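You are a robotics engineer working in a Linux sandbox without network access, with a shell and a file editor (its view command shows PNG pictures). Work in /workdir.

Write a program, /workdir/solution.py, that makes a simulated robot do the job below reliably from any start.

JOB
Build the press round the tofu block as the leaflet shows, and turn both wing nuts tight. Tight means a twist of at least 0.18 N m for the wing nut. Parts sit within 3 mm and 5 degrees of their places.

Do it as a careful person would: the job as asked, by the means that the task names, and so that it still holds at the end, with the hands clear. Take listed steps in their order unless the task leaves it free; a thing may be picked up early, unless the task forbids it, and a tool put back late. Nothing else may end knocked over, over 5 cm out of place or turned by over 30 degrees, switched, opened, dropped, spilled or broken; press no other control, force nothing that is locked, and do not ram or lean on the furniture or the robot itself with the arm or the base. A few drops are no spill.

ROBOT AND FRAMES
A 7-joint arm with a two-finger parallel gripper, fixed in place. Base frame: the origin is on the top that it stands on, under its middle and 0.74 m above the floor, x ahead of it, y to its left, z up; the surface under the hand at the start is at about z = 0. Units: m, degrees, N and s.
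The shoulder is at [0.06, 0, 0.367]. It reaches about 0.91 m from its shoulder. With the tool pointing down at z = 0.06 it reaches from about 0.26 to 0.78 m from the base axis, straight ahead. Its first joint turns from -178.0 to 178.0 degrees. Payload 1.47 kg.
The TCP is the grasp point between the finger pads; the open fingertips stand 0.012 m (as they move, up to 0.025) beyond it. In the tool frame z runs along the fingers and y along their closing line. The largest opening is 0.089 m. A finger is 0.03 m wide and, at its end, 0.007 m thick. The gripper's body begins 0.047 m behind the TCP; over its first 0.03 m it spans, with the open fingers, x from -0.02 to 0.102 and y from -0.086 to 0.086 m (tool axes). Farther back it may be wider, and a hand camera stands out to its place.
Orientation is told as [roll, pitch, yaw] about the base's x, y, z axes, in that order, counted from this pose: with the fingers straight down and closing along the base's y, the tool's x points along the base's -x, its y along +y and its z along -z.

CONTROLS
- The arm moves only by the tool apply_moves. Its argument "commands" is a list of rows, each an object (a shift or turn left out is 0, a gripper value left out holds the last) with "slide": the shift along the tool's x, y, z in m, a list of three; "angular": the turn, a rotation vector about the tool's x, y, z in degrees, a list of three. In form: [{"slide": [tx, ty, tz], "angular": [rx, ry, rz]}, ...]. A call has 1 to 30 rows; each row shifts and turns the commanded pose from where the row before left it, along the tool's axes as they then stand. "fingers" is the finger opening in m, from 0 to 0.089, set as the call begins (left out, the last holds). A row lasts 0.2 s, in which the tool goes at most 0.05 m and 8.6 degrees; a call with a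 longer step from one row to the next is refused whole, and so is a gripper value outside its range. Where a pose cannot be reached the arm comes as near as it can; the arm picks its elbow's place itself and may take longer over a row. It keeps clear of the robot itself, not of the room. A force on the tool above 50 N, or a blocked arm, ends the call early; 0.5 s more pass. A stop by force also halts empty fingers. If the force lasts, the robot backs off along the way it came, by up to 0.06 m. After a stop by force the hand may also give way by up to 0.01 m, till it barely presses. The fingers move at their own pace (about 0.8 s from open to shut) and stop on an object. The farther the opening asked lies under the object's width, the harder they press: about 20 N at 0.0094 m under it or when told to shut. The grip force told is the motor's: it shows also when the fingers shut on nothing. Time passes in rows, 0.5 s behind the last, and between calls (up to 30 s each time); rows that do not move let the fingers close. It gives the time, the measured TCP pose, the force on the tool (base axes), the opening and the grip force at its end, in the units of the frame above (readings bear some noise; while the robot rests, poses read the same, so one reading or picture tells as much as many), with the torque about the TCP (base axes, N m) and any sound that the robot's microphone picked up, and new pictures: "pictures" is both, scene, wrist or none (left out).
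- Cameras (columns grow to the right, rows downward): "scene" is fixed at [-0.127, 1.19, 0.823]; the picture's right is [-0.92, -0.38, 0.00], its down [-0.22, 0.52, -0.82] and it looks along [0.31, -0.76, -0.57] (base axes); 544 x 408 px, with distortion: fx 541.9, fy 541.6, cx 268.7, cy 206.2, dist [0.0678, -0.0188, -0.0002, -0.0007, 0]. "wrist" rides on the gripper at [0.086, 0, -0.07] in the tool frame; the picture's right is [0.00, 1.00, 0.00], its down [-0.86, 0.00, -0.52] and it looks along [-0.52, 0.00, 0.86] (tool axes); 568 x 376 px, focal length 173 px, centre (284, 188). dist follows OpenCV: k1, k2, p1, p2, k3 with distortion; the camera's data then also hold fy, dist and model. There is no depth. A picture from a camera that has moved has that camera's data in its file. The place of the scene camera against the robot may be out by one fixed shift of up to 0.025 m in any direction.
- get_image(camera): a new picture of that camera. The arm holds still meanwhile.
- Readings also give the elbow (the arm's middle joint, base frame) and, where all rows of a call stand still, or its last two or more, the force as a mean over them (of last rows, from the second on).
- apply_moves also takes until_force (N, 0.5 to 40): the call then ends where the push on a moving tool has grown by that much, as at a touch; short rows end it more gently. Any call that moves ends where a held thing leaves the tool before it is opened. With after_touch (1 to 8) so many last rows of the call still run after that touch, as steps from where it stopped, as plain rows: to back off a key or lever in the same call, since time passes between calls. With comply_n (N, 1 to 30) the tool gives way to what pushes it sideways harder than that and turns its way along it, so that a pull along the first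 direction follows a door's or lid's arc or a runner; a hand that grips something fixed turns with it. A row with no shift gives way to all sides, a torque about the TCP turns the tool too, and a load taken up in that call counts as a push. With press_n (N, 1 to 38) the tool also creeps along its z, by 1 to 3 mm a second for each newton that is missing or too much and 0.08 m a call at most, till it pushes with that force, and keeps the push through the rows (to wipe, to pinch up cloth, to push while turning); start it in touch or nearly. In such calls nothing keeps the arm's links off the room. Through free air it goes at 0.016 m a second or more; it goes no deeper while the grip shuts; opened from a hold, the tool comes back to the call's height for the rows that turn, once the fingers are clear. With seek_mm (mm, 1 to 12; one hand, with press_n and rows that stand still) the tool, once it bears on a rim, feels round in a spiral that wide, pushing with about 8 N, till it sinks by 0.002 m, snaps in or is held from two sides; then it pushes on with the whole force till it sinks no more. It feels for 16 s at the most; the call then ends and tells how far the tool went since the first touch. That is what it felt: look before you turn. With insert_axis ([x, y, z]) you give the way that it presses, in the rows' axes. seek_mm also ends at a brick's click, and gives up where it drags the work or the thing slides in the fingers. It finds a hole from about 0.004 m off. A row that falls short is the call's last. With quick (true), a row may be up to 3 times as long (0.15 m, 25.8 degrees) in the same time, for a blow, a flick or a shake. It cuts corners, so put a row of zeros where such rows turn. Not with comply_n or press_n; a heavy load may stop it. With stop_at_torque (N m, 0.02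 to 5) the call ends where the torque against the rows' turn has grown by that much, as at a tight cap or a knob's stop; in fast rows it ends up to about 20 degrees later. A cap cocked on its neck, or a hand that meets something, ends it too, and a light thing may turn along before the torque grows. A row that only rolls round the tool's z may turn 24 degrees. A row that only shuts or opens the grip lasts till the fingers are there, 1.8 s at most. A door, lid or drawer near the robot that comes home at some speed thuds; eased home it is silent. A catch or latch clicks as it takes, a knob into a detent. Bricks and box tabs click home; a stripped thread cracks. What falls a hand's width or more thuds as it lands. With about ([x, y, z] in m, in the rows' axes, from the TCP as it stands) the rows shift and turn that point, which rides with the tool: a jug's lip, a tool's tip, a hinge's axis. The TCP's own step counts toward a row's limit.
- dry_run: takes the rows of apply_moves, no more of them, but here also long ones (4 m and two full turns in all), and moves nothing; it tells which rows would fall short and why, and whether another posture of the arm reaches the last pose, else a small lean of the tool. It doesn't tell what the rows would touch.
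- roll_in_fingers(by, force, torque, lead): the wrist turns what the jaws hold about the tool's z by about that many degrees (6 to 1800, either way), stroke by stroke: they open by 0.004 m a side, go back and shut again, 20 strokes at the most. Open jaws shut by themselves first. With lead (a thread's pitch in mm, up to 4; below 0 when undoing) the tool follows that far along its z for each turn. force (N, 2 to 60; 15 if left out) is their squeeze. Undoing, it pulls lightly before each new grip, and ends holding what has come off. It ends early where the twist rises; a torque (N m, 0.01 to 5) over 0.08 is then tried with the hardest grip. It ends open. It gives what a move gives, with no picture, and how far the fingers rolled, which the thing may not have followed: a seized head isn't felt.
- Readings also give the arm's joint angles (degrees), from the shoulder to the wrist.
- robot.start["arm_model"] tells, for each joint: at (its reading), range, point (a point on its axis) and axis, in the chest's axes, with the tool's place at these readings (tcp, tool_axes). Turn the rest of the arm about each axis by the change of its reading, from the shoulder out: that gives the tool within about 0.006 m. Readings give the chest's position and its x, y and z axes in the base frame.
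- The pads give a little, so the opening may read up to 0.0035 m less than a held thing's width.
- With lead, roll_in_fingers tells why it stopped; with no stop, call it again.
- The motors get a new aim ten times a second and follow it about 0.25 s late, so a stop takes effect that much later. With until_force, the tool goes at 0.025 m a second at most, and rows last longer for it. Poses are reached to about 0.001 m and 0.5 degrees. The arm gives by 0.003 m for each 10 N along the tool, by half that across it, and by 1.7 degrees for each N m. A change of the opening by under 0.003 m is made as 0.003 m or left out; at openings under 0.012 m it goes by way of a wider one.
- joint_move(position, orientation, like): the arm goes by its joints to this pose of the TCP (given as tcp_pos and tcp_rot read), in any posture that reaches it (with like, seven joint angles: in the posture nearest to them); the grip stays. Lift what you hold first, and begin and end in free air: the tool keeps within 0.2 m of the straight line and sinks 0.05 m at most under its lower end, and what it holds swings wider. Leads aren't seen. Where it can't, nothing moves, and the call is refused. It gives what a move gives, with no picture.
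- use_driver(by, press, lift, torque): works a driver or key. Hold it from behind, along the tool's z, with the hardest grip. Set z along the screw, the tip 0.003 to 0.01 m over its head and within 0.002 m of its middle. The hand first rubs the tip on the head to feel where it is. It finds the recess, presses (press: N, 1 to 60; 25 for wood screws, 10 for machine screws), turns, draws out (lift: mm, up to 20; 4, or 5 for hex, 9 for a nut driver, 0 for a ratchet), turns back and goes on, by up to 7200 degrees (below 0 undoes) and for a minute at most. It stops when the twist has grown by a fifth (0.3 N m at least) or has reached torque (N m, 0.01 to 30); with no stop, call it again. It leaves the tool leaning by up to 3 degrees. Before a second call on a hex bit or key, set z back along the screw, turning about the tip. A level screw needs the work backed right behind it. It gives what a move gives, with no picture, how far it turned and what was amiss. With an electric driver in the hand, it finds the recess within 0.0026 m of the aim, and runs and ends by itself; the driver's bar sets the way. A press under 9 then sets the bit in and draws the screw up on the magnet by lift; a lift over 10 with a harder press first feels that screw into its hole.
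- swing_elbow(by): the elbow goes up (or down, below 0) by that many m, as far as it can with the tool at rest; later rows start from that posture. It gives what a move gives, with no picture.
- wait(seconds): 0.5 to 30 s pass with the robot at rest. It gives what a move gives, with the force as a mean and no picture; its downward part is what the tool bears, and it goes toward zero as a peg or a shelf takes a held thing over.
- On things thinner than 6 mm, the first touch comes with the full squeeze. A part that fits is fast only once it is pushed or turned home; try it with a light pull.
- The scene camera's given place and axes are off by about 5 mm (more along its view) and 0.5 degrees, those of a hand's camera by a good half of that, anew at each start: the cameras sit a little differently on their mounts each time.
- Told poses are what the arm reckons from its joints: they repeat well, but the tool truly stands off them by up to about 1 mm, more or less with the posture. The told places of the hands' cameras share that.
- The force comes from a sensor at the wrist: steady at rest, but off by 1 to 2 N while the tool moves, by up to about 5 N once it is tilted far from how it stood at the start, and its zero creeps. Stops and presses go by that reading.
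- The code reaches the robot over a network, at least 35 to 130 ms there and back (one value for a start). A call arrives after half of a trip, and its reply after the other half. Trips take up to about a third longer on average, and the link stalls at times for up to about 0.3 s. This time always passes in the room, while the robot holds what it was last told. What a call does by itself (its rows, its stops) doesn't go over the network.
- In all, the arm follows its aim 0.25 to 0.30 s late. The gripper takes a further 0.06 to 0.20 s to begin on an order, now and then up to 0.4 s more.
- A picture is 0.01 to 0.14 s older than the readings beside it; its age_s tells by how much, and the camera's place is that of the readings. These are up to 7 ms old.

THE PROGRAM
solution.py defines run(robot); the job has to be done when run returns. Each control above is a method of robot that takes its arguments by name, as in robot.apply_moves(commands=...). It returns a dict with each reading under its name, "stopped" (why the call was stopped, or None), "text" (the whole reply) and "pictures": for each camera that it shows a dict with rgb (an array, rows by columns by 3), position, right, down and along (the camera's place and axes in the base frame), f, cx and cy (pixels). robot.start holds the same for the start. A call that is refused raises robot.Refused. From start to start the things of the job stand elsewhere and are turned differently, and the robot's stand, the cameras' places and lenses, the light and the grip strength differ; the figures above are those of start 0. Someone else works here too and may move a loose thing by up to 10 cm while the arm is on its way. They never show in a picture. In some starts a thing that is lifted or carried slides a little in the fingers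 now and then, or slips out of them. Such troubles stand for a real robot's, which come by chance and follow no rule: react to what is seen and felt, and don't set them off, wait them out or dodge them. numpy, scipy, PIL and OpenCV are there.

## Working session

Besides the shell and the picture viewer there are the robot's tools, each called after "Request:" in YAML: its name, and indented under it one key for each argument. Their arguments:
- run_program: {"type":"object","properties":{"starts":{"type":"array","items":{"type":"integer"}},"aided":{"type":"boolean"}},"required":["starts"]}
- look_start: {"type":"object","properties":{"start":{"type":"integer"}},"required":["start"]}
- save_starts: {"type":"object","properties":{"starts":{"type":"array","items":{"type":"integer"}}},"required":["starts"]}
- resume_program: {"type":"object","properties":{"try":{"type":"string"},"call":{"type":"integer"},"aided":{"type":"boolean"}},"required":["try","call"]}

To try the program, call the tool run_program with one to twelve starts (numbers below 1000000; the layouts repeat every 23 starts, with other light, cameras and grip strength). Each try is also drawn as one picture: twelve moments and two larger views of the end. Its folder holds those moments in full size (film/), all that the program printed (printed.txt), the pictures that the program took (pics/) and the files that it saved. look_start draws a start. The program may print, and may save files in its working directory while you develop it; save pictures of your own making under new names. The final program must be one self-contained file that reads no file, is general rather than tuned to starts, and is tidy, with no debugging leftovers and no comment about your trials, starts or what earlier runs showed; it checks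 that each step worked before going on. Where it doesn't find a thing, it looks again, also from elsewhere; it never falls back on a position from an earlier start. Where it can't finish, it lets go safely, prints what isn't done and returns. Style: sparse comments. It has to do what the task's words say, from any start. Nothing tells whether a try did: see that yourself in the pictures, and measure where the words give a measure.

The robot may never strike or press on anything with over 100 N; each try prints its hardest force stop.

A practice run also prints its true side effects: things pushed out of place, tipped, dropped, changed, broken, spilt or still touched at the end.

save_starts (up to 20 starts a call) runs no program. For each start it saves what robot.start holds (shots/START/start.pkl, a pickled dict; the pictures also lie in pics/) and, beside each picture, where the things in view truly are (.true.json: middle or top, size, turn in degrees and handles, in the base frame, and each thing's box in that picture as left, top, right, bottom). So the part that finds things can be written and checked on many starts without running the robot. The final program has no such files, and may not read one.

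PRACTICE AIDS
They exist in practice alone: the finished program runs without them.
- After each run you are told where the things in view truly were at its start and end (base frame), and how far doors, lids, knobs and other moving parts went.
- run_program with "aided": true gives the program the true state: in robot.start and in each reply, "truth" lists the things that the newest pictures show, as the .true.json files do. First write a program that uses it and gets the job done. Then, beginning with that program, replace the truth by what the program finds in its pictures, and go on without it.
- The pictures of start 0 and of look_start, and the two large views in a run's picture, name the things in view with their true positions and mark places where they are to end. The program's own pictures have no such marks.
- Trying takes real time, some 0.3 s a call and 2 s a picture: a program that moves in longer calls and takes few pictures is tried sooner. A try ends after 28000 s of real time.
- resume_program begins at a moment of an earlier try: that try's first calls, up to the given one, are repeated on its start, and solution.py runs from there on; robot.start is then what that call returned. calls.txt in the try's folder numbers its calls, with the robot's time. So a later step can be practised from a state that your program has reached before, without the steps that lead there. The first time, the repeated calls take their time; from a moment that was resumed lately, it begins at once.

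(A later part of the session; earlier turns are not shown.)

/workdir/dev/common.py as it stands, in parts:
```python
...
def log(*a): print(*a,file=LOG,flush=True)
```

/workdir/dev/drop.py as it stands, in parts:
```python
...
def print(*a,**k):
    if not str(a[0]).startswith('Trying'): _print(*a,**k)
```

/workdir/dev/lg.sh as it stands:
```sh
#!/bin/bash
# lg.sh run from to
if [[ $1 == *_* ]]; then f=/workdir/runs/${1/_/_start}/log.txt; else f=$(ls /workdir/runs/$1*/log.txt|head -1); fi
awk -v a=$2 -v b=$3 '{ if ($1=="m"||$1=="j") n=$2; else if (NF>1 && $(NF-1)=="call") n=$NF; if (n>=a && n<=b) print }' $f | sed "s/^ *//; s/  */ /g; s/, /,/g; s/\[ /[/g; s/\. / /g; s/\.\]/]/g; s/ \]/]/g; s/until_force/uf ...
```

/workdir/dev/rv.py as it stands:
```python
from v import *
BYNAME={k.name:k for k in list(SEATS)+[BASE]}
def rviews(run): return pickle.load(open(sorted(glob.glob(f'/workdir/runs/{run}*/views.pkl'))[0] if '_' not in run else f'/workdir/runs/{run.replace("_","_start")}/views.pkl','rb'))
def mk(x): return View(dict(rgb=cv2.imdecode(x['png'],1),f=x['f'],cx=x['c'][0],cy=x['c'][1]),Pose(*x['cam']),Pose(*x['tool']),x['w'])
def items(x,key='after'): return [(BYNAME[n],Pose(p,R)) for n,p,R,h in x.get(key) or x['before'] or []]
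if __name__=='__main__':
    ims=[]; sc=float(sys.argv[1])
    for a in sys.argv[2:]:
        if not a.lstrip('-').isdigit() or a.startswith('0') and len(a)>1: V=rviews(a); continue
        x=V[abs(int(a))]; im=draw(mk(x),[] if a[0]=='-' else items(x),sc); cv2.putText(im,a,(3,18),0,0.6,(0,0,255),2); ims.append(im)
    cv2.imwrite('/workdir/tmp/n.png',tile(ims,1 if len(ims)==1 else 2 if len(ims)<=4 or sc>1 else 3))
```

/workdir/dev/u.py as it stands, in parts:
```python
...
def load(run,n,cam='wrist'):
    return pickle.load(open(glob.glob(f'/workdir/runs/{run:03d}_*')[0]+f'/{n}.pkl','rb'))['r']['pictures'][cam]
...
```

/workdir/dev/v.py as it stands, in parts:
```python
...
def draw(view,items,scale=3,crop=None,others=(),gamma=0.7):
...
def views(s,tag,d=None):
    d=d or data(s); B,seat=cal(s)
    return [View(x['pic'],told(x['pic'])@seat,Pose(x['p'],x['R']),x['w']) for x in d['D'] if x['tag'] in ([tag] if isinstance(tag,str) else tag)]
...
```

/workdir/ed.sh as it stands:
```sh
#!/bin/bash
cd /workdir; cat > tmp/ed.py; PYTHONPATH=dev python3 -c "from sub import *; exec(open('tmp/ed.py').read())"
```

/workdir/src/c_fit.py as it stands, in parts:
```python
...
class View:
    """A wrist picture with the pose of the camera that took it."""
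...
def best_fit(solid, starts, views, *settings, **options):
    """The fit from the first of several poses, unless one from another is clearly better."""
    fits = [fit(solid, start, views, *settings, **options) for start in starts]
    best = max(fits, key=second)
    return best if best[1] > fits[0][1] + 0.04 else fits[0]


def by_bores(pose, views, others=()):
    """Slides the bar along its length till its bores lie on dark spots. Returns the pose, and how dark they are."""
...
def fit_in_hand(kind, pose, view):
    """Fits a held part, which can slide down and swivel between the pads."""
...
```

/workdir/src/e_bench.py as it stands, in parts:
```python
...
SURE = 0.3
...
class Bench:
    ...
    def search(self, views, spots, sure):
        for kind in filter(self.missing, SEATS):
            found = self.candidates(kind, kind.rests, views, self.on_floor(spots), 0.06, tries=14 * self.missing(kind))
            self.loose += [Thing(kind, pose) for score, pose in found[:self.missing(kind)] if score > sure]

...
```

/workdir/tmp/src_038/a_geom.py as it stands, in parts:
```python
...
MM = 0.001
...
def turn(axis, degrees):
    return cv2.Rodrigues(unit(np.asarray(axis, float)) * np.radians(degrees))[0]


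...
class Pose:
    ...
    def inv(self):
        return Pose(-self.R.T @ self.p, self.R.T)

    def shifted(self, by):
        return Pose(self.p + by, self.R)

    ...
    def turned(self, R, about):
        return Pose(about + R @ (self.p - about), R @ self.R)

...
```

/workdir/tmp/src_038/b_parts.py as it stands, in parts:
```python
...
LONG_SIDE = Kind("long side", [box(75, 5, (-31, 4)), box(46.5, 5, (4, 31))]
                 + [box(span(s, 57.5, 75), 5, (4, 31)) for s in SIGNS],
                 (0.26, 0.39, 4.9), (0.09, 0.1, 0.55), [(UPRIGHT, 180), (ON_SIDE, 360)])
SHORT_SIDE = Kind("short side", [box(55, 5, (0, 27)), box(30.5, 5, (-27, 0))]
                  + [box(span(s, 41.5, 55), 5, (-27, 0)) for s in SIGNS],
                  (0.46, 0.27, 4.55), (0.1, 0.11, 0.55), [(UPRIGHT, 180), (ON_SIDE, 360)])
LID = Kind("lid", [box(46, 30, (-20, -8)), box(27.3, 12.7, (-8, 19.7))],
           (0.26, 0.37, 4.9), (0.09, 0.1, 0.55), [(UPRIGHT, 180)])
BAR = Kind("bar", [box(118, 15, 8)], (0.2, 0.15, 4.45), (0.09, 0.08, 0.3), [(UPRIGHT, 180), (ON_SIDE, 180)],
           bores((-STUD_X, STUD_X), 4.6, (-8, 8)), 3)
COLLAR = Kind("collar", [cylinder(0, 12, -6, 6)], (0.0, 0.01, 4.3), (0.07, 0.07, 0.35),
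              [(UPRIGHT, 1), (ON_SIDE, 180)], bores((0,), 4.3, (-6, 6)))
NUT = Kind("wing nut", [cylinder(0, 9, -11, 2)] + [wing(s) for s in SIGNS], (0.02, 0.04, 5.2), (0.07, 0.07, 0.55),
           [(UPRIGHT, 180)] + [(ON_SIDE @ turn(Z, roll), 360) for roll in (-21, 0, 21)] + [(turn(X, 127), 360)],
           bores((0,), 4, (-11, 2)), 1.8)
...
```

```bash
cd /workdir; dev/lg.sh 051_11 596 626 190 | grep -v "travel\|look_at\|^j "; echo ...; dev/lg.sh 051_11 730 742 150 | grep -v "travel\|look_at\|^j "
```

```text
m 596 12 [0 0 22.3] {uf: 4} [408.4 -145.3 38.1] [0.0,0.1,-118.9] w 52.5 g 0.1 F [-0.5,-0.6,-0.3] T [0.07,-0.09,0.0] 
> take wing nut [408.2 -145.4 21] rpy [0 -0 151.2]  call 596
m 597 1 [0 0 0] {fingers: 0.028} [408.3 -145.2 38.2] [0.0,0.1,-118.9] w 41.5 g 27.0 F [-0.4,-0.2,0.2] T [0.06,-0.02,0.0] 
m 598 5 [0 0 -16] {uf: 15} [407.7 -145.5 53.9] [0.0,0.1,-118.9] w 41.5 g 27.4 F [0.0,-0.6,-0.8] T [0.08,-0.01,0.0] 
= inspect_grip 0.6113 vs grasp [-0.4 0.7 -1.4] rpy [2 -0.1 0.1] TRUE d [-0.3 -0.2 -1.2] yaw 151.0 tilt 1 v82
> line_up [-98 0 143] rpy [0 0 105] call 599
m 600 5 [0 0 -75.7] {} [407.8 -145.1 129.9] [0.0,0.1,-118.9] w 41.5 g 27.7 F [-0.5,-1.0,-0.6] T [0.13,-0.08,-0.01] 
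= inspect_grip 0.7362 vs grasp [-0.6 2.9 -3.4] rpy [3 -0.1 0.1] TRUE d [0.9 -2.2 -3.3] yaw -158.0 tilt 2 v83
= track_base 0.6204 [335.1 283.2 -0] rpy [0 -0 96.4] TRUE d [0.1 0.2 -70] yaw -84.0 tilt 0
m 603 1 [1.8 -0.3 10.1] {} [345 187.7 188.6] [0.0,2.8,-68.7] w 41.5 g 27.4 F [0.2,-0.7,-0.5] T [0.09,0.04,0.0] 
m 604 3 [-0.6 0 10.8] {uf: 5} [344.9 187.4 178.4] [0.1,2.8,-68.7] w 41.5 g 27.6 F [-0.4,-0.9,-0.7] T [0.12,-0.07,-0.01] 
= inspect_grip 0.7302 vs grasp [-0.1 3.2 -4.2] rpy [2.3 -0.3 0.2] TRUE d [0.8 -2.5 -3.6] yaw -158.0 tilt 3 v84
= track_base 0.5994 [334.7 283.3 -0] rpy [0 -0 96.5] TRUE d [-0.3 0.3 -70] yaw -84.0 tilt 0
> insert [-98 0 143] rpy [0 0 105] call 605
m 606 1 [0.6 0.3 -0.1] {} [344.7 187.6 178.6] [0.5,2.5,-68.7] w 41.5 g 27.9 F [0.1,-0.5,-0.5] T [0.07,0.01,-0.01] 
m 607 13 [-0.4 0 9.6] {uf: 3.5} [345.1 188.2 168.4] [0.5,2.5,-68.7] w 41.5 g 28.0 F [0.0,-0.8,-0.7] T [0.1,0.0,-0.01] 
m 608 1 [-0.1 0 1.4] {uf: 3.5} [345.2 188.2 167.8] [0.5,2.5,-68.7] w 41.5 g 28.4 F [-0.1,-0.7,0.1] T [0.08,-0.01,0.0] 
m 609 15 [-0.5 0 11.8] {uf: 3.5} [345.2 188.2 167.8] [0.5,2.5,-68.7] w 41.5 g 28.2 F [-0.3,-0.7,0.1] T [0.08,-0.02,0.0] stopped in row 2 F
> start_thread call 609
m 610 10 [0.5 3.3 0.3] {press_n: 3} [348.2 187.8 167.5] [0.2,2.4,-158.8] w 41.5 g 28.1 F [0.5,-0.7,2.5] T [0.07,-0.05,0.01] 
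m 611 11 [0.1 0 -3] {uf: 2.5} [347.8 187.6 167.5] [0.2,2.4,-158.9] w 41.5 g 27.7 F [-0.2,-0.4,-0.3] T [0.08,-0.01,0.01] stopped in row 3 F
m 612 1 [0 0 0] {fingers: 0.054} [347.8 187.6 167.5] [0.2,2.4,-158.8] w 53.9 g 0.2 F [-0.1,-0.8,-0.5] T [0.1,-0.03,0.01] 
> screw_down wing nut [345.7 186.7 149.7] rpy [-0.1 -0 111.3] 111.3 call 612
m 613 5 [-0.9 -4.1 -0.1] {} [344 188.4 167.7] [0.0,2.7,-68.5] w 53.9 g 0.0 F [-0.2,-0.6,-0.5] T [0.07,-0.04,0.0] 
m 614 2 [-2.4 0.2 -10.6] {} [345.7 186.8 178.7] [-0.2,0.0,-68.6] w 53.9 g 0.1 F [0.0,-0.8,-0.4] T [0.09,0.0,0.0] 
m 615 1 [0 0 0] {fingers: 0.0} [346.1 186.6 178.7] [-0.2,0.0,-68.7] w 0.0 g 21.8 F [-0.2,-0.5,-0.5] T [0.04,-0.03,0.0] 
m 616 30 [0 0 0.5] {stop_at_torque: 0.08} [345.3 186.7 177.4] [-0.1,-0.2,173.9] w 0.0 g 21.6 F [0.2,-0.7,-0.2] T [0.1,0.02,-0.01] 
m 617 16 [0 0 0.2] {stop_at_torque: 0.08} [345.5 186.2 177.4] [0.2,-0.1,111.4] w 0.0 g 21.2 F [0.0,-0.6,-0.4] T [0.06,-0.02,0.01] 
m 618 1 [0 0 0] {fingers: 0.054} [345.4 186.2 177.2] [0.2,-0.1,111.4] w 53.6 g 0.1 F [-0.1,-0.5,-0.7] T [0.05,-0.02,0.0] 
m 619 10 [0 0 0] {} [345.7 186.6 177.2] [-0.1,-0.2,-68.5] w 53.6 g 0.1 F [0.0,-1.1,-0.1] T [0.15,0.0,0.0] 
m 620 1 [0 0 0] {} [345.9 186.7 177.4] [-0.1,-0.2,-68.7] w 53.6 g 0.1 F [0.0,-1.0,-0.1] T [0.14,0.0,0.0] 
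m 621 1 [0 0 0] {fingers: 0.0} [345.8 186.7 177.3] [-0.1,-0.2,-68.7] w 0.0 g 22.6 F [-0.1,-1.1,0.1] T [0.15,-0.01,0.0] 
m 622 30 [0 0 0.4] {stop_at_torque: 0.08} [345.6 186.3 176.4] [0.0,-0.2,173.8] w 0.0 g 22.1 F [-0.3,-0.7,-0.2] T [0.08,-0.06,-0.01] 
m 623 16 [0 0 0.2] {stop_at_torque: 0.08} [346.1 186.6 176.5] [0.1,-0.2,111.1] w 0.0 g 22.5 F [0.0,-0.9,-0.4] T [0.12,-0.02,-0.01] 
m 624 1 [0 0 0] {fingers: 0.054} [346 186.4 176.8] [0.3,0.0,111.1] w 53.6 g 0.1 F [-0.2,-0.8,-0.3] T [0.11,-0.02,0.0] 
m 625 10 [0 0 0] {} [345.2 186.3 177.1] [0.1,-0.1,-68.5] w 53.6 g 0.1 F [-0.1,-0.7,-0.5] T [0.09,-0.02,0.0] 
m 626 1 [0 0 0] {} [345.2 186.6 176.7] [0.1,-0.2,-68.8] w 53.6 g 0.1 F [-0.3,-0.7,-0.4] T [0.09,-0.05,0.0] 
...
m 730 30 [0 0 0.4] {stop_at_torque: 0.08} [345.4 186 166.1] [-0.1,0.0,174.2] w 0.0 g 22.6 F [0.0,-0.4,-1.2] T [0.04,0.01,-0.01] 
m 731 16 [0 0 0.2] {stop_at_torque: 0.08} [345.5 186.5 165.5] [0.2,-0.1,111.5] w 0.0 g 22.4 F [-0.3,-0.3,-1.0] T [0.03,-0.04,-0.01] 
m 732 1 [0 0 0] {fingers: 0.054} [345.6 186.5 165.5] [0.2,-0.1,111.5] w 54.5 g 0.0 F [0.0,-0.4,-0.9] T [0.05,0.0,-0.01] 
! screw_down Failed("the wing nut doesnt come tight")
! attempt Failed("the wing nut doesnt come tight")
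> recover wing nut [345.7 186.7 149.7] rpy [-0.1 -0 111.3] call 732
m 733 4 [0 0 -40.9] {} [345.6 186.4 206.7] [0.1,-0.1,111.5] w 54.5 g 0.1 F [-0.4,-0.2,-0.7] T [0.01,-0.06,-0.01] 
m 734 1 [0 0 0] {fingers: 0.089} [345.5 186.4 206.7] [0.1,-0.1,111.5] w 88.4 g 0.1 F [-0.5,-0.4,-0.6] T [0.04,-0.07,-0.01] 
> look_round [0.3457 0.1867 0.1497] call 734
wing nut [401.7 136 9] rpy [87.8 -20.5 -29.6]
> find wing nut call 738
> attempt wing nut [401.7 136 9] rpy [87.8 -20.5 -29.6] call 738
> approach wing nut [401.7 136 9] rpy [87.8 -20.5 -29.6]  call 738
m 740 5 [0 0 94.3] {fingers: 0.0229} [414.3 118.6 102.7] [0.2,-0.1,104.7] w 22.3 g 0.1 F [0.1,-0.5,-0.8] T [0.06,0.01,0.0] 
= recognise 0.5253 wing nut [401.5 136 9] rpy [88.1 -21.2 -30] TRUE d [0.5 0 -0] yaw -29.0 tilt 87 v87
m 742 10 [-0.1 0.4 47.9] {uf: 6} [413.7 118.4 55.5] [0.1,-0.1,104.3] w 22.3 g 0.0 F [-0.4,-0.3,-0.9] T [0.02,-0.07,-0.01] 
= recognise 0.5506 wing nut [401.7 135.8 9] rpy [85.8 -27.1 -30.2] TRUE d [0.7 -0.2 -0] yaw -29.0 tilt 87 v88
```

```bash
cd /workdir; cat dev/slips.py; sed -n '/^def fit_in_hand/,/^def [a-z]/p' src/c_*.py; grep -n "^FLAT\|^TIPPED\|^PROPPED\|^SEATED\|^HELD\|^IN_HAND" -A1 src/c_*.py; sed -n '/^def fit(/,/^def best_fit/p' src/c_fit.py
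```

```text
import glob,re,collections,sys
T=collections.Counter(); L=collections.Counter()
for f in sorted(glob.glob('/workdir/runs/*/log.txt')):
    if f[14:17]<sys.argv[1]: continue
    k=None; t0=0; t=0; n=0
    for l in open(f):
        m=re.search(r' t ([\d.]+) ',l); tp=t
        if m: t=float(m[1])
        m=re.match(r' *> take (\w+)',l)
        if m: k=m[1]; T[k]+=1; t0=t; n+=1
        if 'left the tool' in l and l.split()[0] in 'mj' and 'fingers' not in l: L[k]+=1; print(f[14:-8],k,'take#',n,l.split()[0],f'{t-t0:.1f}s after take',end=' | ')
print(); print({k:(L[k],T[k]) for k in T})
def fit_in_hand(kind, pose, view):
    """Fits a held part, which can slide down and swivel between the pads."""
    tool, up = view.tool, way_out(view.tool)
    across, slack = np.cross(tool.y, up), (3, 0.5, 2, 0.5, 3, 0.5)
    slides = [0 * up, -5 * up, -10 * up]
    if kind is not NUT:
        faces = [np.cross(np.cross(pose.z, tool.y), pose.z), pose.z] if kind is COLLAR else pose.R.T
        face = max(faces, key=lambda axis: abs(axis @ tool.y))
        pose = pose.turned(swing(face * np.sign(face @ tool.y), tool.y), tool.p)
        pose, slack = pose.shifted(tool.y * (tool.y @ (tool.p - pose.p))), (3, 0.5, 1, 0.3, 1, 0.5)
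    if kind is LONG_SIDE and abs(pose.y @ tool.y) > 0.9:
        slack = 1, 0.5, 1, 0.2, 0.2, 0.5
    if kind is SHORT_SIDE and abs(pose.y @ tool.y) > 0.9:
        slack, slides = (0.5, 0.5, 1, 0.2, 0.2, 0.5), slides[:1]
    starts = [pose.shifted(slide * MM) for slide in slides]
    if kind is BAR:
        starts = [by_bores(start, [view])[0] for start in starts]
    return best_fit(kind, starts, [view], slack=slack, axes=np.stack([across, tool.y, up], 1))


# ---------------------------------------------------------------- finding things

def level_grid(spot, z, cell, half):
src/c_fit.py:122:FLAT = (20, 20, 0.1, 0.01, 0.01, 30)
src/c_fit.py:123:TIPPED = (20, 20, 0.3, 8, 8, 30)
src/c_fit.py:124:PROPPED = (20, 20, 6, 10, 10, 30)
src/c_fit.py:125:SEATED = (5, 5, 1, 1.5, 1.5, 10)
src/c_fit.py-126-
def fit(solid, pose, views, others=(), slack=FREE, reaches=(6, 4, 3, 2, 2), axes=np.eye(3), riders=()):
    """Moves a solid, with the things that ride on it, onto the pictures' edges.

    slack is its freedom along and about the axes (mm, degrees).
    Returns the pose and the share of the edges that the pictures bear out."""
    frame = np.kron(np.eye(2), axes)
    stiffness = frame @ np.diag((np.array(slack) * np.repeat([MM, np.pi / 180], 3)) ** -2.0) @ frame.T
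    moved, score = np.zeros(6), 0.0
    for reach in reaches if views else ():
        found = [edges for view in views for edges in edges_of_group(view, solid, pose, riders, others, reach)]
        points, slopes, offsets, length, strength, agreement = (
            np.concatenate(c) for c in zip(*[(e.points, e.slopes(), e.offset, e.length, e.strength, e.agreement())
                                             for e in found]))
        if len(points) < 12:
            return pose, 0.0
        step = robust_step(np.hstack([slopes, np.cross(points - pose.p, slopes)]), offsets, length * strength,
                           stiffness, moved, reach / 2)
        pose, moved, score = nudged(pose, step), moved + step, agreement @ length / length.sum()
    return pose, score


def calibrate(base, seat, views, reaches=(5, 4, 3, 3, 2, 2, 2, 2)):
    """Fits the base and the camera's seat on its mount together. Returns both, and the fit's score."""
    slack = np.array([*FLAT, 5, 5, 8, 0.7, 0.7, 0.7]) * np.tile(np.repeat([MM, np.pi / 180], 3), 2)
    cameras, score = [view.camera for view in views], 0.0
    moved = np.concatenate([np.zeros(6), seat.p, cv2.Rodrigues(seat.R)[0].ravel()])
    for reach in reaches:
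        rows = []
        for view, camera in zip(views, cameras):
            eye = view.camera = camera @ seat
            e = Edges(view, BASE, base, (), reach)
            slopes = e.slopes()
            jacobian = [slopes, np.cross(e.points - base.p, slopes),
                        -slopes @ eye.R, -np.cross(e.points - eye.p, slopes) @ eye.R]
            rows.append((np.hstack(jacobian), e.offset, e.length, e.strength, e.agreement()))
        jacobian, offsets, length, strength, agreement = map(np.concatenate, zip(*rows))
        step = robust_step(jacobian, offsets, length * strength, np.diag(slack ** -2.0), moved, reach / 2)
        base, seat, moved = nudged(base, step), nudged(seat, step[6:]), moved + step
        score = agreement @ length / length.sum()
    for view, camera in zip(views, cameras):
        view.camera = camera
    return base, seat, score


def best_fit(solid, starts, views, *settings, **options):
```

```bash
cd /workdir/dev; export OMP_NUM_THREADS=1 OPENBLAS_NUM_THREADS=1; cat > t48.py <<'E'
from v import *
N={'tofu':'tofu block','lid':'press lid','bar':'press bar','collar':'black collar','wing nut':'wing nut','long side':'long mould side','short side':'short mould side'}
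H=[]
for f in sorted(glob.glob('/workdir/runs/*/views.pkl')):
    if f[14:17]<'020' or f[14:17] in('042','043','044','045','046','047','048'): continue
    V=pickle.load(open(f,'rb')); prev=None
    for i,v in enumerate(V):
        held=[t for t in v.get('before') or [] if t[3]]
        T=[t for t in v.get('truth') or [] if held and t['name']==N[held[0][0]]]
        if not T: prev=None; continue
        tool=Pose(*v['tool']); t=min(T,key=lambda t:np.linalg.norm(tool.p-t['centre'])); c=tool.inv()(np.array(t['centre']))*1000
        if np.linalg.norm(c)>70: prev=None; continue
        if prev is not None and np.linalg.norm(c-prev)>2.5: print(f[14:-10],i,held[0][0],(c-prev).round(1),'g',(tool.R.T@-Z).round(2),'tilt',t['tilt'])
        if held[0][0]=='wing nut' and t['tilt']<10: H.append((f[14:-10],i,v,np.array(t['centre']),prev is None))
        prev=c
pickle.dump(H,open('../tmp/nuts_held.pkl','wb')); print(len(H))
E
python3 t48.py
```

```text
021_start5 5 wing nut [ 1.4 -0.2 -4.3] g [0. 0. 1.] tilt 0
025_start0 18 tofu [-2.1 -0.5  2.2] g [-0.4   0.05  0.92] tilt 8
025_start0 45 short side [0.9 0.9 6.1] g [ 0.34 -0.    0.94] tilt 0
025_start3 55 short side [-3.1  0.4  3. ] g [-0.34  0.    0.94] tilt 0
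025_start3 69 bar [ 0.3  0.8 -8.7] g [-0.02  0.    1.  ] tilt 0
025_start3 87 collar [ 2.1 -1.4 -0.4] g [-0.  0.  1.] tilt 0
030_start1 18 tofu [-10.1  -2.7  11.8] g [0.   0.32 0.95] tilt 42
030_start1 19 tofu [7.6 1.7 2.5] g [0.   0.32 0.95] tilt 0
030_start1 32 long side [-2.3 -0.9  0.5] g [-0.  0.  1.] tilt 0
030_start1 62 bar [ 2.6 -0.6  0.1] g [ 0.17 -0.    0.99] tilt 5
030_start2 56 lid [-1.6  0.7  3.3] g [-0.02  0.01  1.  ] tilt 1
030_start4 18 tofu [-1.3  0.4  2.3] g [-0.17  0.26  0.95] tilt 10
034_start22 18 tofu [-1.8 -0.8  2.6] g [-0.34  0.    0.94] tilt 5
034_start22 52 lid [-1.4 -0.5  2.1] g [ 0.22 -0.    0.97] tilt 1
038_start12 33 long side [-0.3 -0.7  3.4] g [0. 0. 1.] tilt 0
038_start12 45 short side [2.2 0.6 4.3] g [0.34 0.   0.94] tilt 2
038_start8 52 lid [0.2 0.3 3. ] g [-0.04 -0.    1.  ] tilt 2
038_start8 106 wing nut [-1.  -1.  -2.5] g [-0.   -0.01  1.  ] tilt 6
051_start11 20 short side [ 0.7 -0.4  7.1] g [0.78 0.   0.63] tilt 90
051_start11 40 lid [-1.5  1.1  3. ] g [-0.02 -0.    1.  ] tilt 1
117
```

```bash
cd /workdir/dev; export OMP_NUM_THREADS=1 OPENBLAS_NUM_THREADS=1; sed -n '/^def view_of/,+4p' rv.py v.py; grep -n "View(" rv.py | head -3; sed -n '/^def robust_step/,/^FLAT/p' ../src/c_fit.py | head -30
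```

```text
4:def mk(x): return View(dict(rgb=cv2.imdecode(x['png'],1),f=x['f'],cx=x['c'][0],cy=x['c'][1]),Pose(*x['cam']),Pose(*x['tool']),x['w'])
def robust_step(jacobian, offsets, weights, stiffness, pull, scale):
    step = np.zeros(len(pull))
    for _ in range(4):
        w = weights / (1 + ((offsets - jacobian @ step) / scale) ** 2) ** 2
        step = np.linalg.solve(jacobian.T * w @ jacobian + stiffness, jacobian.T * w @ offsets - stiffness @ pull)
    return step


def nudged(pose, step):
    return Pose(pose.p + step[:3], cv2.Rodrigues(step[3:6])[0] @ pose.R)


FREE = (20, 20, 20, 30, 30, 30)
FLAT = (20, 20, 0.1, 0.01, 0.01, 30)
```

```bash
cd /workdir/dev; export OMP_NUM_THREADS=1 OPENBLAS_NUM_THREADS=1; cat > t49.py <<'E'
from v import *
def mk(x): return View(dict(rgb=cv2.imdecode(x['png'],1),f=x['f'],cx=x['c'][0],cy=x['c'][1]),Pose(*x['cam']),Pose(*x['tool']),x['w'])
H=pickle.load(open('../tmp/nuts_held.pkl','rb')); seqs=[]
for run,i,v,c,new in H:
    if run<'025' or v['in_hand'] is None: continue
    if new: seqs.append([])
    seqs[-1].append((run,i,v,c,mk(v)))
seqs=[s for s in seqs if len(s)==3 and s[0][4].tool.z[2]<-0.99]
for slack in [None,(3,.5,2,.5,3,.5),(1,.5,2,.5,3,.5),(.5,.5,2,.5,1,.5),(.2,.3,2,.3,.5,.5),(.1,.2,2,.2,.3,.3)]:
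    E=[];A=[]
    for s in seqs:
        h=Pose(*s[0][2]['in_hand'])
        for run,i,v,c,view in s:
            tool=view.tool; pose=tool@h
            if slack:
                p,sc=best_fit(NUT,[pose.shifted(-k*MM*Z) for k in(0,5,10)],[view],slack=slack,axes=np.stack([np.cross(tool.y,Z),tool.y,Z],1))
                if sc>SURE: pose=p; h=tool.inv()@p
        tb=[t for t in v['truth'] if t['name']=='tofu press base']; be=(v['after'][0][1]-tb[0]['centre'])*[1,1,0]
        E.append(tool.R.T@(pose.p-c-be)*1000); A.append(np.degrees(np.arcsin(h.z[0])))
    E=np.array(E); print(slack,len(E),'mean',E.mean(0).round(2),'sd',E.std(0).round(2),'max',np.abs(E).max(0).round(1),'swivel',np.mean(A).round(1),np.std(A).round(1))
    if slack in(None,(3,.5,2,.5,3,.5),(.2,.3,2,.3,.5,.5)): print(E[:,0].round(1))
E
python3 t49.py
```

```text
None 26 mean [ 0.15 -0.06  0.16] sd [0.75 0.74 0.52] max [1.9 1.8 1.5] swivel -0.0 0.1
[ 0.9 -0.8 -0.5 -0.2  0.5 -1.9 -0.2 -0.1 -0.4  0.7  1.2 -0.6  1.  -0.5 -0.1  1.6 -0.2  0.7  0.3  0.8 -0.5  0.3  0.9  0.2 -0.4  0.8]
(3, 0.5, 2, 0.5, 3, 0.5) 26 mean [-0.67 -0.11  0.98] sd [1.03 0.73 0.75] max [3.2 2.  3.4] swivel 0.8 0.8
[-0.3 -1.6 -1.3 -1.7 -0.2 -2.2 -1.3 -1.1 -0.4  1.3  0.6 -1.3 -0.1 -1.7 -1.1  0.7 -1.1  0.6  0.1 -0.6 -1.  -0.1  1.  -0.2 -3.2 -1.5]
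(1, 0.5, 2, 0.5, 3, 0.5) 26 mean [-0.49 -0.11  0.78] sd [0.88 0.73 0.57] max [2.5 2.  2.6] swivel 0.8 0.8
(0.5, 0.5, 2, 0.5, 1, 0.5) 26 mean [-0.12 -0.11  0.4 ] sd [0.78 0.73 0.44] max [2.  2.  1.2] swivel 0.4 0.5
(0.2, 0.3, 2, 0.3, 0.5, 0.5) 26 mean [ 0.1  -0.11  0.19] sd [0.75 0.71 0.42] max [1.9 2.  1.1] swivel 0.1 0.2
[ 0.9 -0.9 -0.6 -0.3  0.6 -1.9 -0.3 -0.1 -0.4  0.8  1.1 -0.6  1.  -0.6 -0.1  1.6 -0.2  0.7  0.3  0.7 -0.5  0.3  0.9  0.2 -0.5  0.6]
(0.1, 0.2, 2, 0.2, 0.3, 0.3) 26 mean [ 0.13 -0.1   0.14] sd [0.75 0.7  0.43] max [1.9 2.  1.1] swivel 0.0 0.1
```

```bash
cd /workdir/dev; export OMP_NUM_THREADS=1 OPENBLAS_NUM_THREADS=1; sed -i "s/if held\[0\]\[0\]=='wing nut' and t\['tilt'\]<10: H.append((f\[14:-10\],i,v,np.array(t\['centre'\]),prev is None))/if t['tilt']<10: H.append((f[14:-10],i,v,np.array(t['centre']),prev is None))/" t48.py; python3 t48.py | tail -1; cat > t49.py <<'E'
from v import *
def mk(x): return View(dict(rgb=cv2.imdecode(x['png'],1),f=x['f'],cx=x['c'][0],cy=x['c'][1]),Pose(*x['cam']),Pose(*x['tool']),x['w'])
H=pickle.load(open('../tmp/nuts_held.pkl','rb')); _bf=best_fit; ACROSS=[None]
def best_fit(kind,starts,views,slack,axes):
    return _bf(kind,starts,views,slack=(min(ACROSS[0],slack[0]),*slack[1:]),axes=axes)
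for kind in LONG_SIDE,SHORT_SIDE,LID,BAR,COLLAR:
  seqs=[]
  for run,i,v,c,new in H:
    if run<'025' or v['in_hand'] is None or [t for t in v['before'] if t[3]][0][0]!=kind.name: continue
    if new or not seqs: seqs.append([])
    seqs[-1].append((run,i,v,c,mk(v)))
  seqs=[s for s in seqs if len(s)==3 and 'after' in s[2][2]]
  for a in [None,3,.5,.2]:
    E=[]; ACROSS[0]=a
    for s in seqs:
        h=Pose(*s[0][2]['in_hand'])
        for run,i,v,c,view in s:
            tool=view.tool; pose=tool@h
            if a:
                p,sc=fit_in_hand(kind,pose,view)
                if sc>SURE: pose=p; h=tool.inv()@p
        tb=[t for t in v['truth'] if t['name']=='tofu press base']; be=(v['after'][0][1]-tb[0]['centre'])*[1,1,0]
        E.append(np.stack([np.cross(tool.y,Z),tool.y,Z])@(pose.p-c-be)*1000)
    E=np.array(E); print(kind.name,a,len(E),'mean',E.mean(0).round(2),'sd',E.std(0).round(2),'max',np.abs(E).max(0).round(1))
E
python3 t49.py
```

```text
731
long side None 43 mean [-0.22 -0.03  0.04] sd [0.76 0.55 0.98] max [2.2 1.6 4.1]
long side 3 43 mean [ 0.24 -0.06 -0.42] sd [0.68 0.45 0.5 ] max [1.7 1.1 1.2]
long side 0.5 43 mean [ 0.24 -0.06 -0.42] sd [0.68 0.45 0.5 ] max [1.7 1.1 1.2]
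long side 0.2 43 mean [ 0.24 -0.06 -0.42] sd [0.68 0.45 0.5 ] max [1.7 1.1 1.2]
short side None 37 mean [-0.21  0.19  0.16] sd [1.04 0.54 1.46] max [2.2 1.5 5.8]
short side 3 37 mean [ 0.1   0.23 -0.27] sd [0.73 0.59 0.91] max [1.9 1.6 2.4]
short side 0.5 37 mean [ 0.1   0.23 -0.27] sd [0.73 0.59 0.91] max [1.9 1.6 2.4]
short side 0.2 37 mean [ 0.1   0.23 -0.27] sd [0.73 0.59 0.91] max [1.9 1.6 2.4]
lid None 17 mean [ 0.25 -0.11  0.63] sd [0.73 0.52 1.26] max [1.8 1.7 3.4]
lid 3 17 mean [ 0.41 -0.1  -0.16] sd [0.5  0.34 0.42] max [1.2 1.1 1. ]
lid 0.5 17 mean [ 0.41 -0.1  -0.16] sd [0.5  0.34 0.42] max [1.2 1.1 1. ]
lid 0.2 17 mean [ 0.41 -0.1  -0.16] sd [0.5  0.34 0.42] max [1.2 1.1 1. ]
bar None 15 mean [ 2.62  0.29 -0.14] sd [5.77 0.6  0.89] max [22.2  1.3  2.7]
bar 3 15 mean [ 0.74  0.17 -0.17] sd [2.19 0.45 0.49] max [5.9 1.3 0.9]
bar 0.5 15 mean [ 0.74  0.17 -0.17] sd [2.19 0.45 0.49] max [5.9 1.3 0.9]
bar 0.2 15 mean [ 0.74  0.17 -0.17] sd [2.19 0.45 0.49] max [5.9 1.3 0.9]
collar None 29 mean [-0.07 -0.05  0.03] sd [0.9  0.87 0.37] max [2.  1.9 0.8]
collar 3 29 mean [ 0.38  0.03 -0.15] sd [0.98 0.74 0.58] max [2.7 1.4 1.4]
collar 0.5 29 mean [ 0.38  0.03 -0.15] sd [0.98 0.74 0.58] max [2.7 1.4 1.4]
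collar 0.2 29 mean [ 0.38  0.03 -0.15] sd [0.98 0.74 0.58] max [2.7 1.4 1.4]
```

```bash
cd /workdir/dev; export OMP_NUM_THREADS=1 OPENBLAS_NUM_THREADS=1; sed -i "s/^for kind in LONG_SIDE,SHORT_SIDE,LID,BAR,COLLAR:/sys.modules['v'].best_fit=best_fit\nfor kind in SHORT_SIDE,BAR,COLLAR:/; s/for a in \[None,3,.5,.2\]/for a in [None,3,.5,.2][kind is not BAR:]/" t49.py; cat >> t49.py <<'E'
    if kind is BAR and a in(None,3): print([f'{s[2][0]}:{s[2][1]} {e:.1f}'.replace('start','') for s,e in zip(seqs,E[:,0])])
E
python3 t49.py; sed -n '/^def by_bores/,/^def fit_in/p' ../src/c_*.py
```

```text
short side 3 37 mean [ 0.1   0.23 -0.27] sd [0.73 0.59 0.91] max [1.9 1.6 2.4]
short side 0.5 37 mean [ 0.1   0.23 -0.27] sd [0.73 0.59 0.91] max [1.9 1.6 2.4]
short side 0.2 37 mean [-0.11  0.22 -0.02] sd [0.91 0.59 0.98] max [1.9 1.6 2.1]
bar None 15 mean [ 2.62  0.29 -0.14] sd [5.77 0.6  0.89] max [22.2  1.3  2.7]
['025_3:74 9.7', '025_7:55 -1.0', '030_1:63 0.9', '030_2:63 2.0', '030_4:55 0.6', '034_13:57 -0.7', '034_16:57 1.1', '034_17:77 -0.9', '034_20:56 0.6', '038_12:58 0.3', '038_16:55 1.3', '038_5:59 22.2', '038_8:58 0.0', '050_7:32 2.0', '051_11:47 1.0']
bar 3 15 mean [ 0.74  0.17 -0.17] sd [2.19 0.45 0.49] max [5.9 1.3 0.9]
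['025_3:74 5.0', '025_7:55 -1.7', '030_1:63 5.9', '030_2:63 0.8', '030_4:55 -0.7', '034_13:57 -1.4', '034_16:57 1.6', '034_17:77 -1.1', '034_20:56 -0.6', '038_12:58 -0.3', '038_16:55 1.9', '038_5:59 0.2', '038_8:58 -0.6', '050_7:32 2.5', '051_11:47 -0.4']
bar 0.5 15 mean [ 1.33  0.17 -0.26] sd [3.5  0.45 0.54] max [12.7  1.3  1.3]
bar 0.2 15 mean [ 2.1   0.17 -0.37] sd [3.89 0.45 0.64] max [12.5  1.3  1.6]
collar 3 29 mean [ 0.38  0.03 -0.15] sd [0.98 0.74 0.58] max [2.7 1.4 1.4]
collar 0.5 29 mean [0.15 0.03 0.06] sd [0.9  0.73 0.43] max [1.9 1.4 0.9]
collar 0.2 29 mean [-0.01  0.03  0.22] sd [0.89 0.73 0.4 ] max [2.  1.4 0.9]
def by_bores(pose, views, others=()):
    """Slides the bar along its length till its bores lie on dark spots. Returns the pose, and how dark they are."""
    shifts = np.arange(-45, 46)[:, None] * MM * X
    total, weight = 0.3, 3
    for view, x in itertools.product(views, (-STUD_X, STUD_X)):
        face = np.copysign(8, pose.inv()(view.camera.p)[2])
        inner, outer = (pose(circle(x, radius, face, 8) + shifts[:, None]) for radius in (2, 9))
        within, around = (sample(view.colours, view.project(ring))[..., 2] for ring in (inner, outer))
        size = np.prod(np.ptp(view.project(inner), axis=1), axis=1)
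        worth = np.minimum(4 * size, 15) * view.sees(inner[:, 0], others)
        total, weight = total + worth * np.clip(np.sort(around)[:, 1] - within.mean(1), 0, 1), weight + worth
    best = np.argmax(total / weight - 2 * np.abs(shifts[:, 0]))
    return pose @ Pose(shifts[best]), (total / weight)[best]


def way_out(tool):
    """The steepest direction in which the pads slide off a part."""
    return unit(Z - tool.y * tool.y[2])


def fit_in_hand(kind, pose, view):
```

```bash
cd /workdir; ./ed.sh <<'E'
sub('c_fit' if 'def fit_in_hand' in open('src/c_fit.py').read() else 'c_gind',"""    if kind is LONG_SIDE and abs(pose.y @ tool.y) > 0.9:
""","""    if kind in (NUT, COLLAR) and abs(pose.z[2]) > 0.95:
        slack = 0.3, 0.3, 2, 0.3, 0.7, 0.5
    if kind is LONG_SIDE and abs(pose.y @ tool.y) > 0.9:
""")
E
cd dev; export OMP_NUM_THREADS=1 OPENBLAS_NUM_THREADS=1; cat > t50.py <<'E'
from v import *
def mk(x): return View(dict(rgb=cv2.imdecode(x['png'],1),f=x['f'],cx=x['c'][0],cy=x['c'][1]),Pose(*x['cam']),Pose(*x['tool']),x['w'])
H=pickle.load(open('../tmp/nuts_held.pkl','rb')); ims=[]
for run,i,v,c,new in H:
    if run not in('030_start1','050_start7','025_start3') or [t for t in v['before'] if t[3]][0][0]!='bar': continue
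    view=mk(v)
    if new: h=Pose(*v['in_hand'])
    pose=view.tool@h; b,d=by_bores(pose,[view]); p,sc=fit_in_hand(BAR,pose,view); h=view.tool.inv()@p
    e=lambda q:(q.R.T@(q.p-c)*1000).round(1)
    print(run,i,e(pose),'bores',e(b),round(d,2),'fit',e(p),round(sc,2),'tilt',round(p.tilt,1),[t['tilt'] for t in v['truth'] if t['name']=='press bar'])
    if (run,i) in(('030_start1',62),('030_start1',63)): ims.append(draw(view,[(BAR,p)],1.3))
cv2.imwrite('../tmp/n.png',np.hstack(ims))
E
python3 t50.py
```

```text
025_start3 66 [-10.    1.3  -0.2] bores [ 1.   1.3 -0.2] 0.55 fit [-0.4 -0.3  0.2] 0.75 tilt 2.7 [7]
025_start3 67 [ 0.7 -0.4 -0. ] bores [ 2.7 -0.4 -0. ] 0.38 fit [ 0.4 -0.1  0.5] 0.74 tilt 0.2 [5]
025_start3 68 [ 1.   0.1 -0.4] bores [ 1.   0.1 -0.4] 0.4 fit [-0.2  0.4 -0.3] 0.68 tilt 0.2 [5]
025_start3 69 [-0.  -0.5 -9. ] bores [28.  -0.5 -9. ] 0.32 fit [27.3 -1.1 -3.5] 0.5 tilt 2.2 [0]
025_start3 72 [-7.7 -0.8 -2. ] bores [-8.7 -0.8 -2. ] 0.46 fit [-8.   0.3 -0.7] 0.74 tilt 2.3 [2]
025_start3 73 [-9.9  0.1 -1.4] bores [-7.9  0.1 -1.4] 0.29 fit [-6.2 -0.2 -0.7] 0.72 tilt 0.3 [1]
025_start3 74 [-6.6 -0.5 -0.7] bores [-5.6 -0.5 -0.7] 0.26 fit [-5.3  0.  -0.9] 0.7 tilt 0.5 [1]
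030_start1 61 [-0.7 -0.3 -0.1] bores [ 1.3 -0.3 -0.1] 0.51 fit [ 0.9 -0.3  0.5] 0.85 tilt 0.1 [0]
030_start1 62 [3.4 0.3 1. ] bores [31.4  0.3  1. ] 0.31 fit [-2.9 -0.  -1.8] 0.61 tilt 3.7 [5]
030_start1 63 [-3.6 -1.  -2.2] bores [13.4 -1.  -2.2] 0.3 fit [ 6.2 -0.4 -0.5] 0.77 tilt 0.3 [0]
050_start7 30 [-0.1  0.1 -0.2] bores [ 0.9  0.1 -0.2] 0.3 fit [ 0.6 -0.5 -0.4] 0.86 tilt 4.8 [5]
050_start7 31 [ 1.2  0.4 -0.9] bores [ 1.2  0.4 -0.9] 0.38 fit [ 1.   0.4 -0.6] 0.82 tilt 0.0 [1]
050_start7 32 [ 0.6  0.2 -0.7] bores [ 1.6  0.2 -0.7] 0.49 fit [ 0.6 -0.1 -0.5] 0.84 tilt 0.1 [1]
```

View /workdir/tmp/n.png

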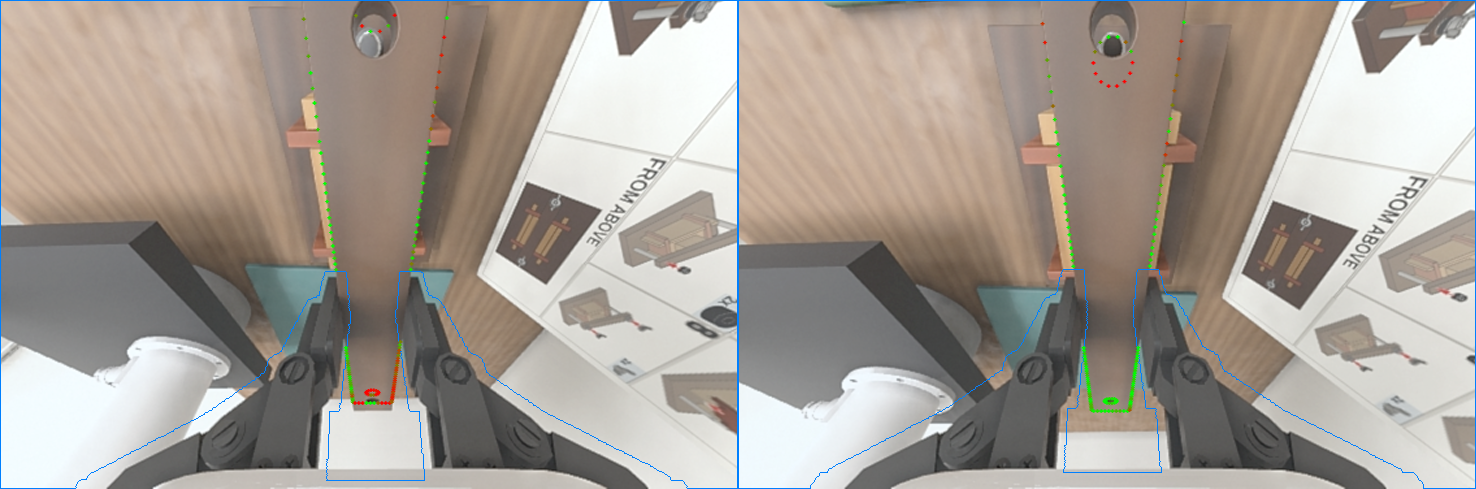

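```bash
cd /workdir; sed -n '/^def best_fit/,+8p' src/c_fit.py; ./ed.sh <<'E'
sub('c_fit',"""        starts = [by_bores(start, [view])[0] for start in starts]
""","""        starts += [pose.turned(turn(tool.y, swivel), tool.p) for swivel in (-4, 4)]
        starts = [start @ Pose(shift * MM * X) for start in starts for shift in (0, -4, 4)]
        starts += [by_bores(pose, [view])[0]]
""")
E
cd dev; export OMP_NUM_THREADS=1 OPENBLAS_NUM_THREADS=1; python3 t50.py | cut -c1-130;  sed -i "s/for kind in SHORT_SIDE,BAR,COLLAR/for kind in BAR,/; s/\[None,3,.5,.2\]/[3]/" t49.py; python3 t49.py
```

```text
def best_fit(solid, starts, views, *settings, **options):
    """The fit from the first of several poses, unless one from another is clearly better."""
    fits = [fit(solid, start, views, *settings, **options) for start in starts]
    best = max(fits, key=second)
    return best if best[1] > fits[0][1] + 0.04 else fits[0]


def by_bores(pose, views, others=()):
    """Slides the bar along its length till its bores lie on dark spots. Returns the pose, and how dark they are."""
025_start3 66 [-10.    1.3  -0.2] bores [ 1.   1.3 -0.2] 0.55 fit [-0.4 -0.3  0.2] 0.75 tilt 2.7 [7]
025_start3 67 [ 0.7 -0.4 -0. ] bores [ 2.7 -0.4 -0. ] 0.38 fit [ 0.3 -0.1  0.5] 0.73 tilt 0.2 [5]
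025_start3 68 [ 0.9  0.1 -0.4] bores [ 0.9  0.1 -0.4] 0.39 fit [ 0.7  0.2 -1.2] 0.7 tilt 0.5 [5]
025_start3 69 [ 0.8 -0.6 -9.9] bores [28.8 -0.6 -9.9] 0.32 fit [ 1.1 -1.1 -3.8] 0.57 tilt 2.1 [0]
025_start3 72 [-7.7 -0.8 -2. ] bores [-8.7 -0.8 -2. ] 0.46 fit [-3.1  0.3 -0.1] 0.79 tilt 2.1 [2]
025_start3 73 [-5.   0.1 -0.7] bores [-4.   0.1 -0.7] 0.29 fit [-5.  -0.2 -0.6] 0.77 tilt 0.5 [1]
025_start3 74 [-5.4 -0.5 -0.6] bores [-4.4 -0.5 -0.6] 0.26 fit [-5.3  0.  -0.9] 0.7 tilt 0.5 [1]
030_start1 61 [-0.7 -0.3 -0.1] bores [ 1.3 -0.3 -0.1] 0.51 fit [-0.6 -0.3  0.6] 0.88 tilt 0.1 [0]
030_start1 62 [1.9 0.3 1.1] bores [28.9  0.3  1.1] 0.31 fit [ 1.6  0.  -0.8] 0.86 tilt 4.9 [5]
030_start1 63 [ 0.8 -0.9 -1.1] bores [ 2.8 -0.9 -1.1] 0.4 fit [ 0.7 -0.5  0.1] 0.82 tilt 0.3 [0]
050_start7 30 [-0.1  0.1 -0.2] bores [ 0.9  0.1 -0.2] 0.3 fit [ 0.2 -0.5 -0.4] 0.85 tilt 4.7 [5]
050_start7 31 [ 0.7  0.4 -0.9] bores [ 0.7  0.4 -0.9] 0.38 fit [ 0.5  0.4 -0.5] 0.81 tilt 0.0 [1]
050_start7 32 [ 0.1  0.2 -0.6] bores [ 1.1  0.2 -0.6] 0.5 fit [ 0.1 -0.1 -0.5] 0.84 tilt 0.0 [1]
bar 3 15 mean [ 0.45  0.16 -0.12] sd [1.6  0.45 0.48] max [5.  1.3 0.9]
['025_3:74 5.0', '025_7:55 -1.7', '030_1:63 0.5', '030_2:63 0.8', '030_4:55 0.3', '034_13:57 -1.3', '034_16:57 0.8', '034_17:77 -1.1', '034_20:56 -0.6', '038_12:58 -0.3', '038_16:55 1.9', '038_5:59 0.1', '038_8:58 -0.6', '050_7:32 2.0', '051_11:47 0.8']
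```

```bash
cd /workdir; python3 - <<'E'
import glob,re
for f in sorted(glob.glob('runs/*/log.txt')):
    if f[5:8]<'030': continue
    L=open(f).read().split('\n')
    for i,l in enumerate(L):
        if '> start_thread' in l:
            z=[float(re.search(r' t [\d.]+ \[(.*?)\]',x)[1].split()[2]) for x in L[i-1:i+3] if ' t ' in x]; F=[float(re.search(r'F \[(.*?)\]',x)[1].split(',')[2]) for x in L[i-1:i+3] if ' t ' in x]
            row=re.search(r'row (\d+)',L[i+2]); w=[];T=[]
            for x in L[i+4:]:
                if 'confirm' in x or '!' in x: break
                if "{'fingers': 0.0}" in x: w.append(float(re.search(r' w ([\d.]+)',x)[1]))
            print(f[5:-8].replace('start',''),z,F,'row',row and row[1],'n',len(w),'w',min(w,default=0),max(w,default=0))
E
```

```text
030_1 [166.2, 165.8, 165.8] [-0.3, 0.7, -0.6] row 3 n 11 w 4.1 4.1
030_1 [166.7, 166.4, 166.4] [0.8, 2.5, -0.3] row 3 n 11 w 4.1 4.1
030_2 [167.4, 167.0, 167.0] [-0.5, 2.6, -0.4] row 2 n 11 w 3.9 3.9
030_2 [166.0, 165.6, 165.6] [0.6, 1.7, 1.2] row 2 n 11 w 3.9 3.9
030_4 [166.4, 166.3, 166.3] [1.0, 3.3, 0.5] row 7 n 11 w 3.9 3.9
030_4 [166.8, 166.3, 166.3] [-3.1, 5.1, 0.3] row 6 n 11 w 3.9 3.9
034_13 [167.1, 166.8, 166.8] [-2.1, 4.0, 1.3] row 6 n 11 w 4.0 4.0
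034_13 [167.8, 167.5, 167.5] [1.0, 3.8, 0.7] row 3 n 11 w 4.0 4.0
034_17 [166.8, 166.5, 166.5] [-2.4, 3.1, -0.2] row 3 n 11 w 4.0 4.0
034_17 [166.8, 166.5, 166.5] [-1.4, 3.8, -0.6] row 2 n 11 w 4.0 4.0
034_20 [167.1, 166.8, 166.8] [0.9, 1.4, 0.4] row 3 n 11 w 4.0 4.0
034_20 [166.8, 166.5, 166.5] [1.3, 6.2, 0.3] row 2 n 11 w 4.0 4.0
034_22 [167.0, 166.6, 166.6] [-1.4, 2.6, 0.4] row 3 n 11 w 4.0 4.0
034_22 [166.7, 166.3, 166.3] [0.4, 4.6, 0.0] row 3 n 11 w 4.0 4.0
038_0 [166.2, 165.8, 165.8] [-2.1, 4.2, 1.4] row 3 n 11 w 4.1 4.1
038_0 [166.0, 165.7, 165.7] [0.6, 1.5, 1.1] row 2 n 11 w 4.1 4.1
038_12 [166.3, 166.1, 166.1] [0.1, 3.0, 0.5] row 3 n 11 w 4.0 4.0
038_12 [171.5, 171.3, 171.3] [-2.1, 2.2, 1.7] row 2 n 11 w 4.0 4.0
038_16 [166.7, 166.4, 166.4] [-0.7, 2.7, 1.2] row 2 n 11 w 3.9 3.9
038_16 [167.5, 166.2, 166.2] [0.2, 2.6, 1.4] row 2 n 11 w 3.9 3.9
038_8 [167.1, 167.1, 167.1] [1.2, 0.6, 0.1] row 3 n 11 w 4.1 4.1
038_8 [167.9, 167.6, 167.6] [0.1, 3.2, 0.6] row 3 n 12 w 4.1 4.1
050_7 [166.7, 166.4, 166.4] [-1.5, 3.8, 0.8] row 3 n 11 w 4.0 4.0
050_7 [166.4, 166.0, 166.0] [0.9, 2.5, 0.5] row 3 n 11 w 4.0 4.0
051_11 [166.2, 166.1, 166.1] [0.7, 3.7, -0.3] row 3 n 11 w 4.1 4.1
051_11 [167.8, 167.5, 167.5] [0.1, 2.5, -0.3] row 3 n 20 w 0.0 0.0
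051_11 [166.2, 166.0, 166.0] [-3.1, 1.2, 0.3] row 2 n 11 w 4.1 4.1
```

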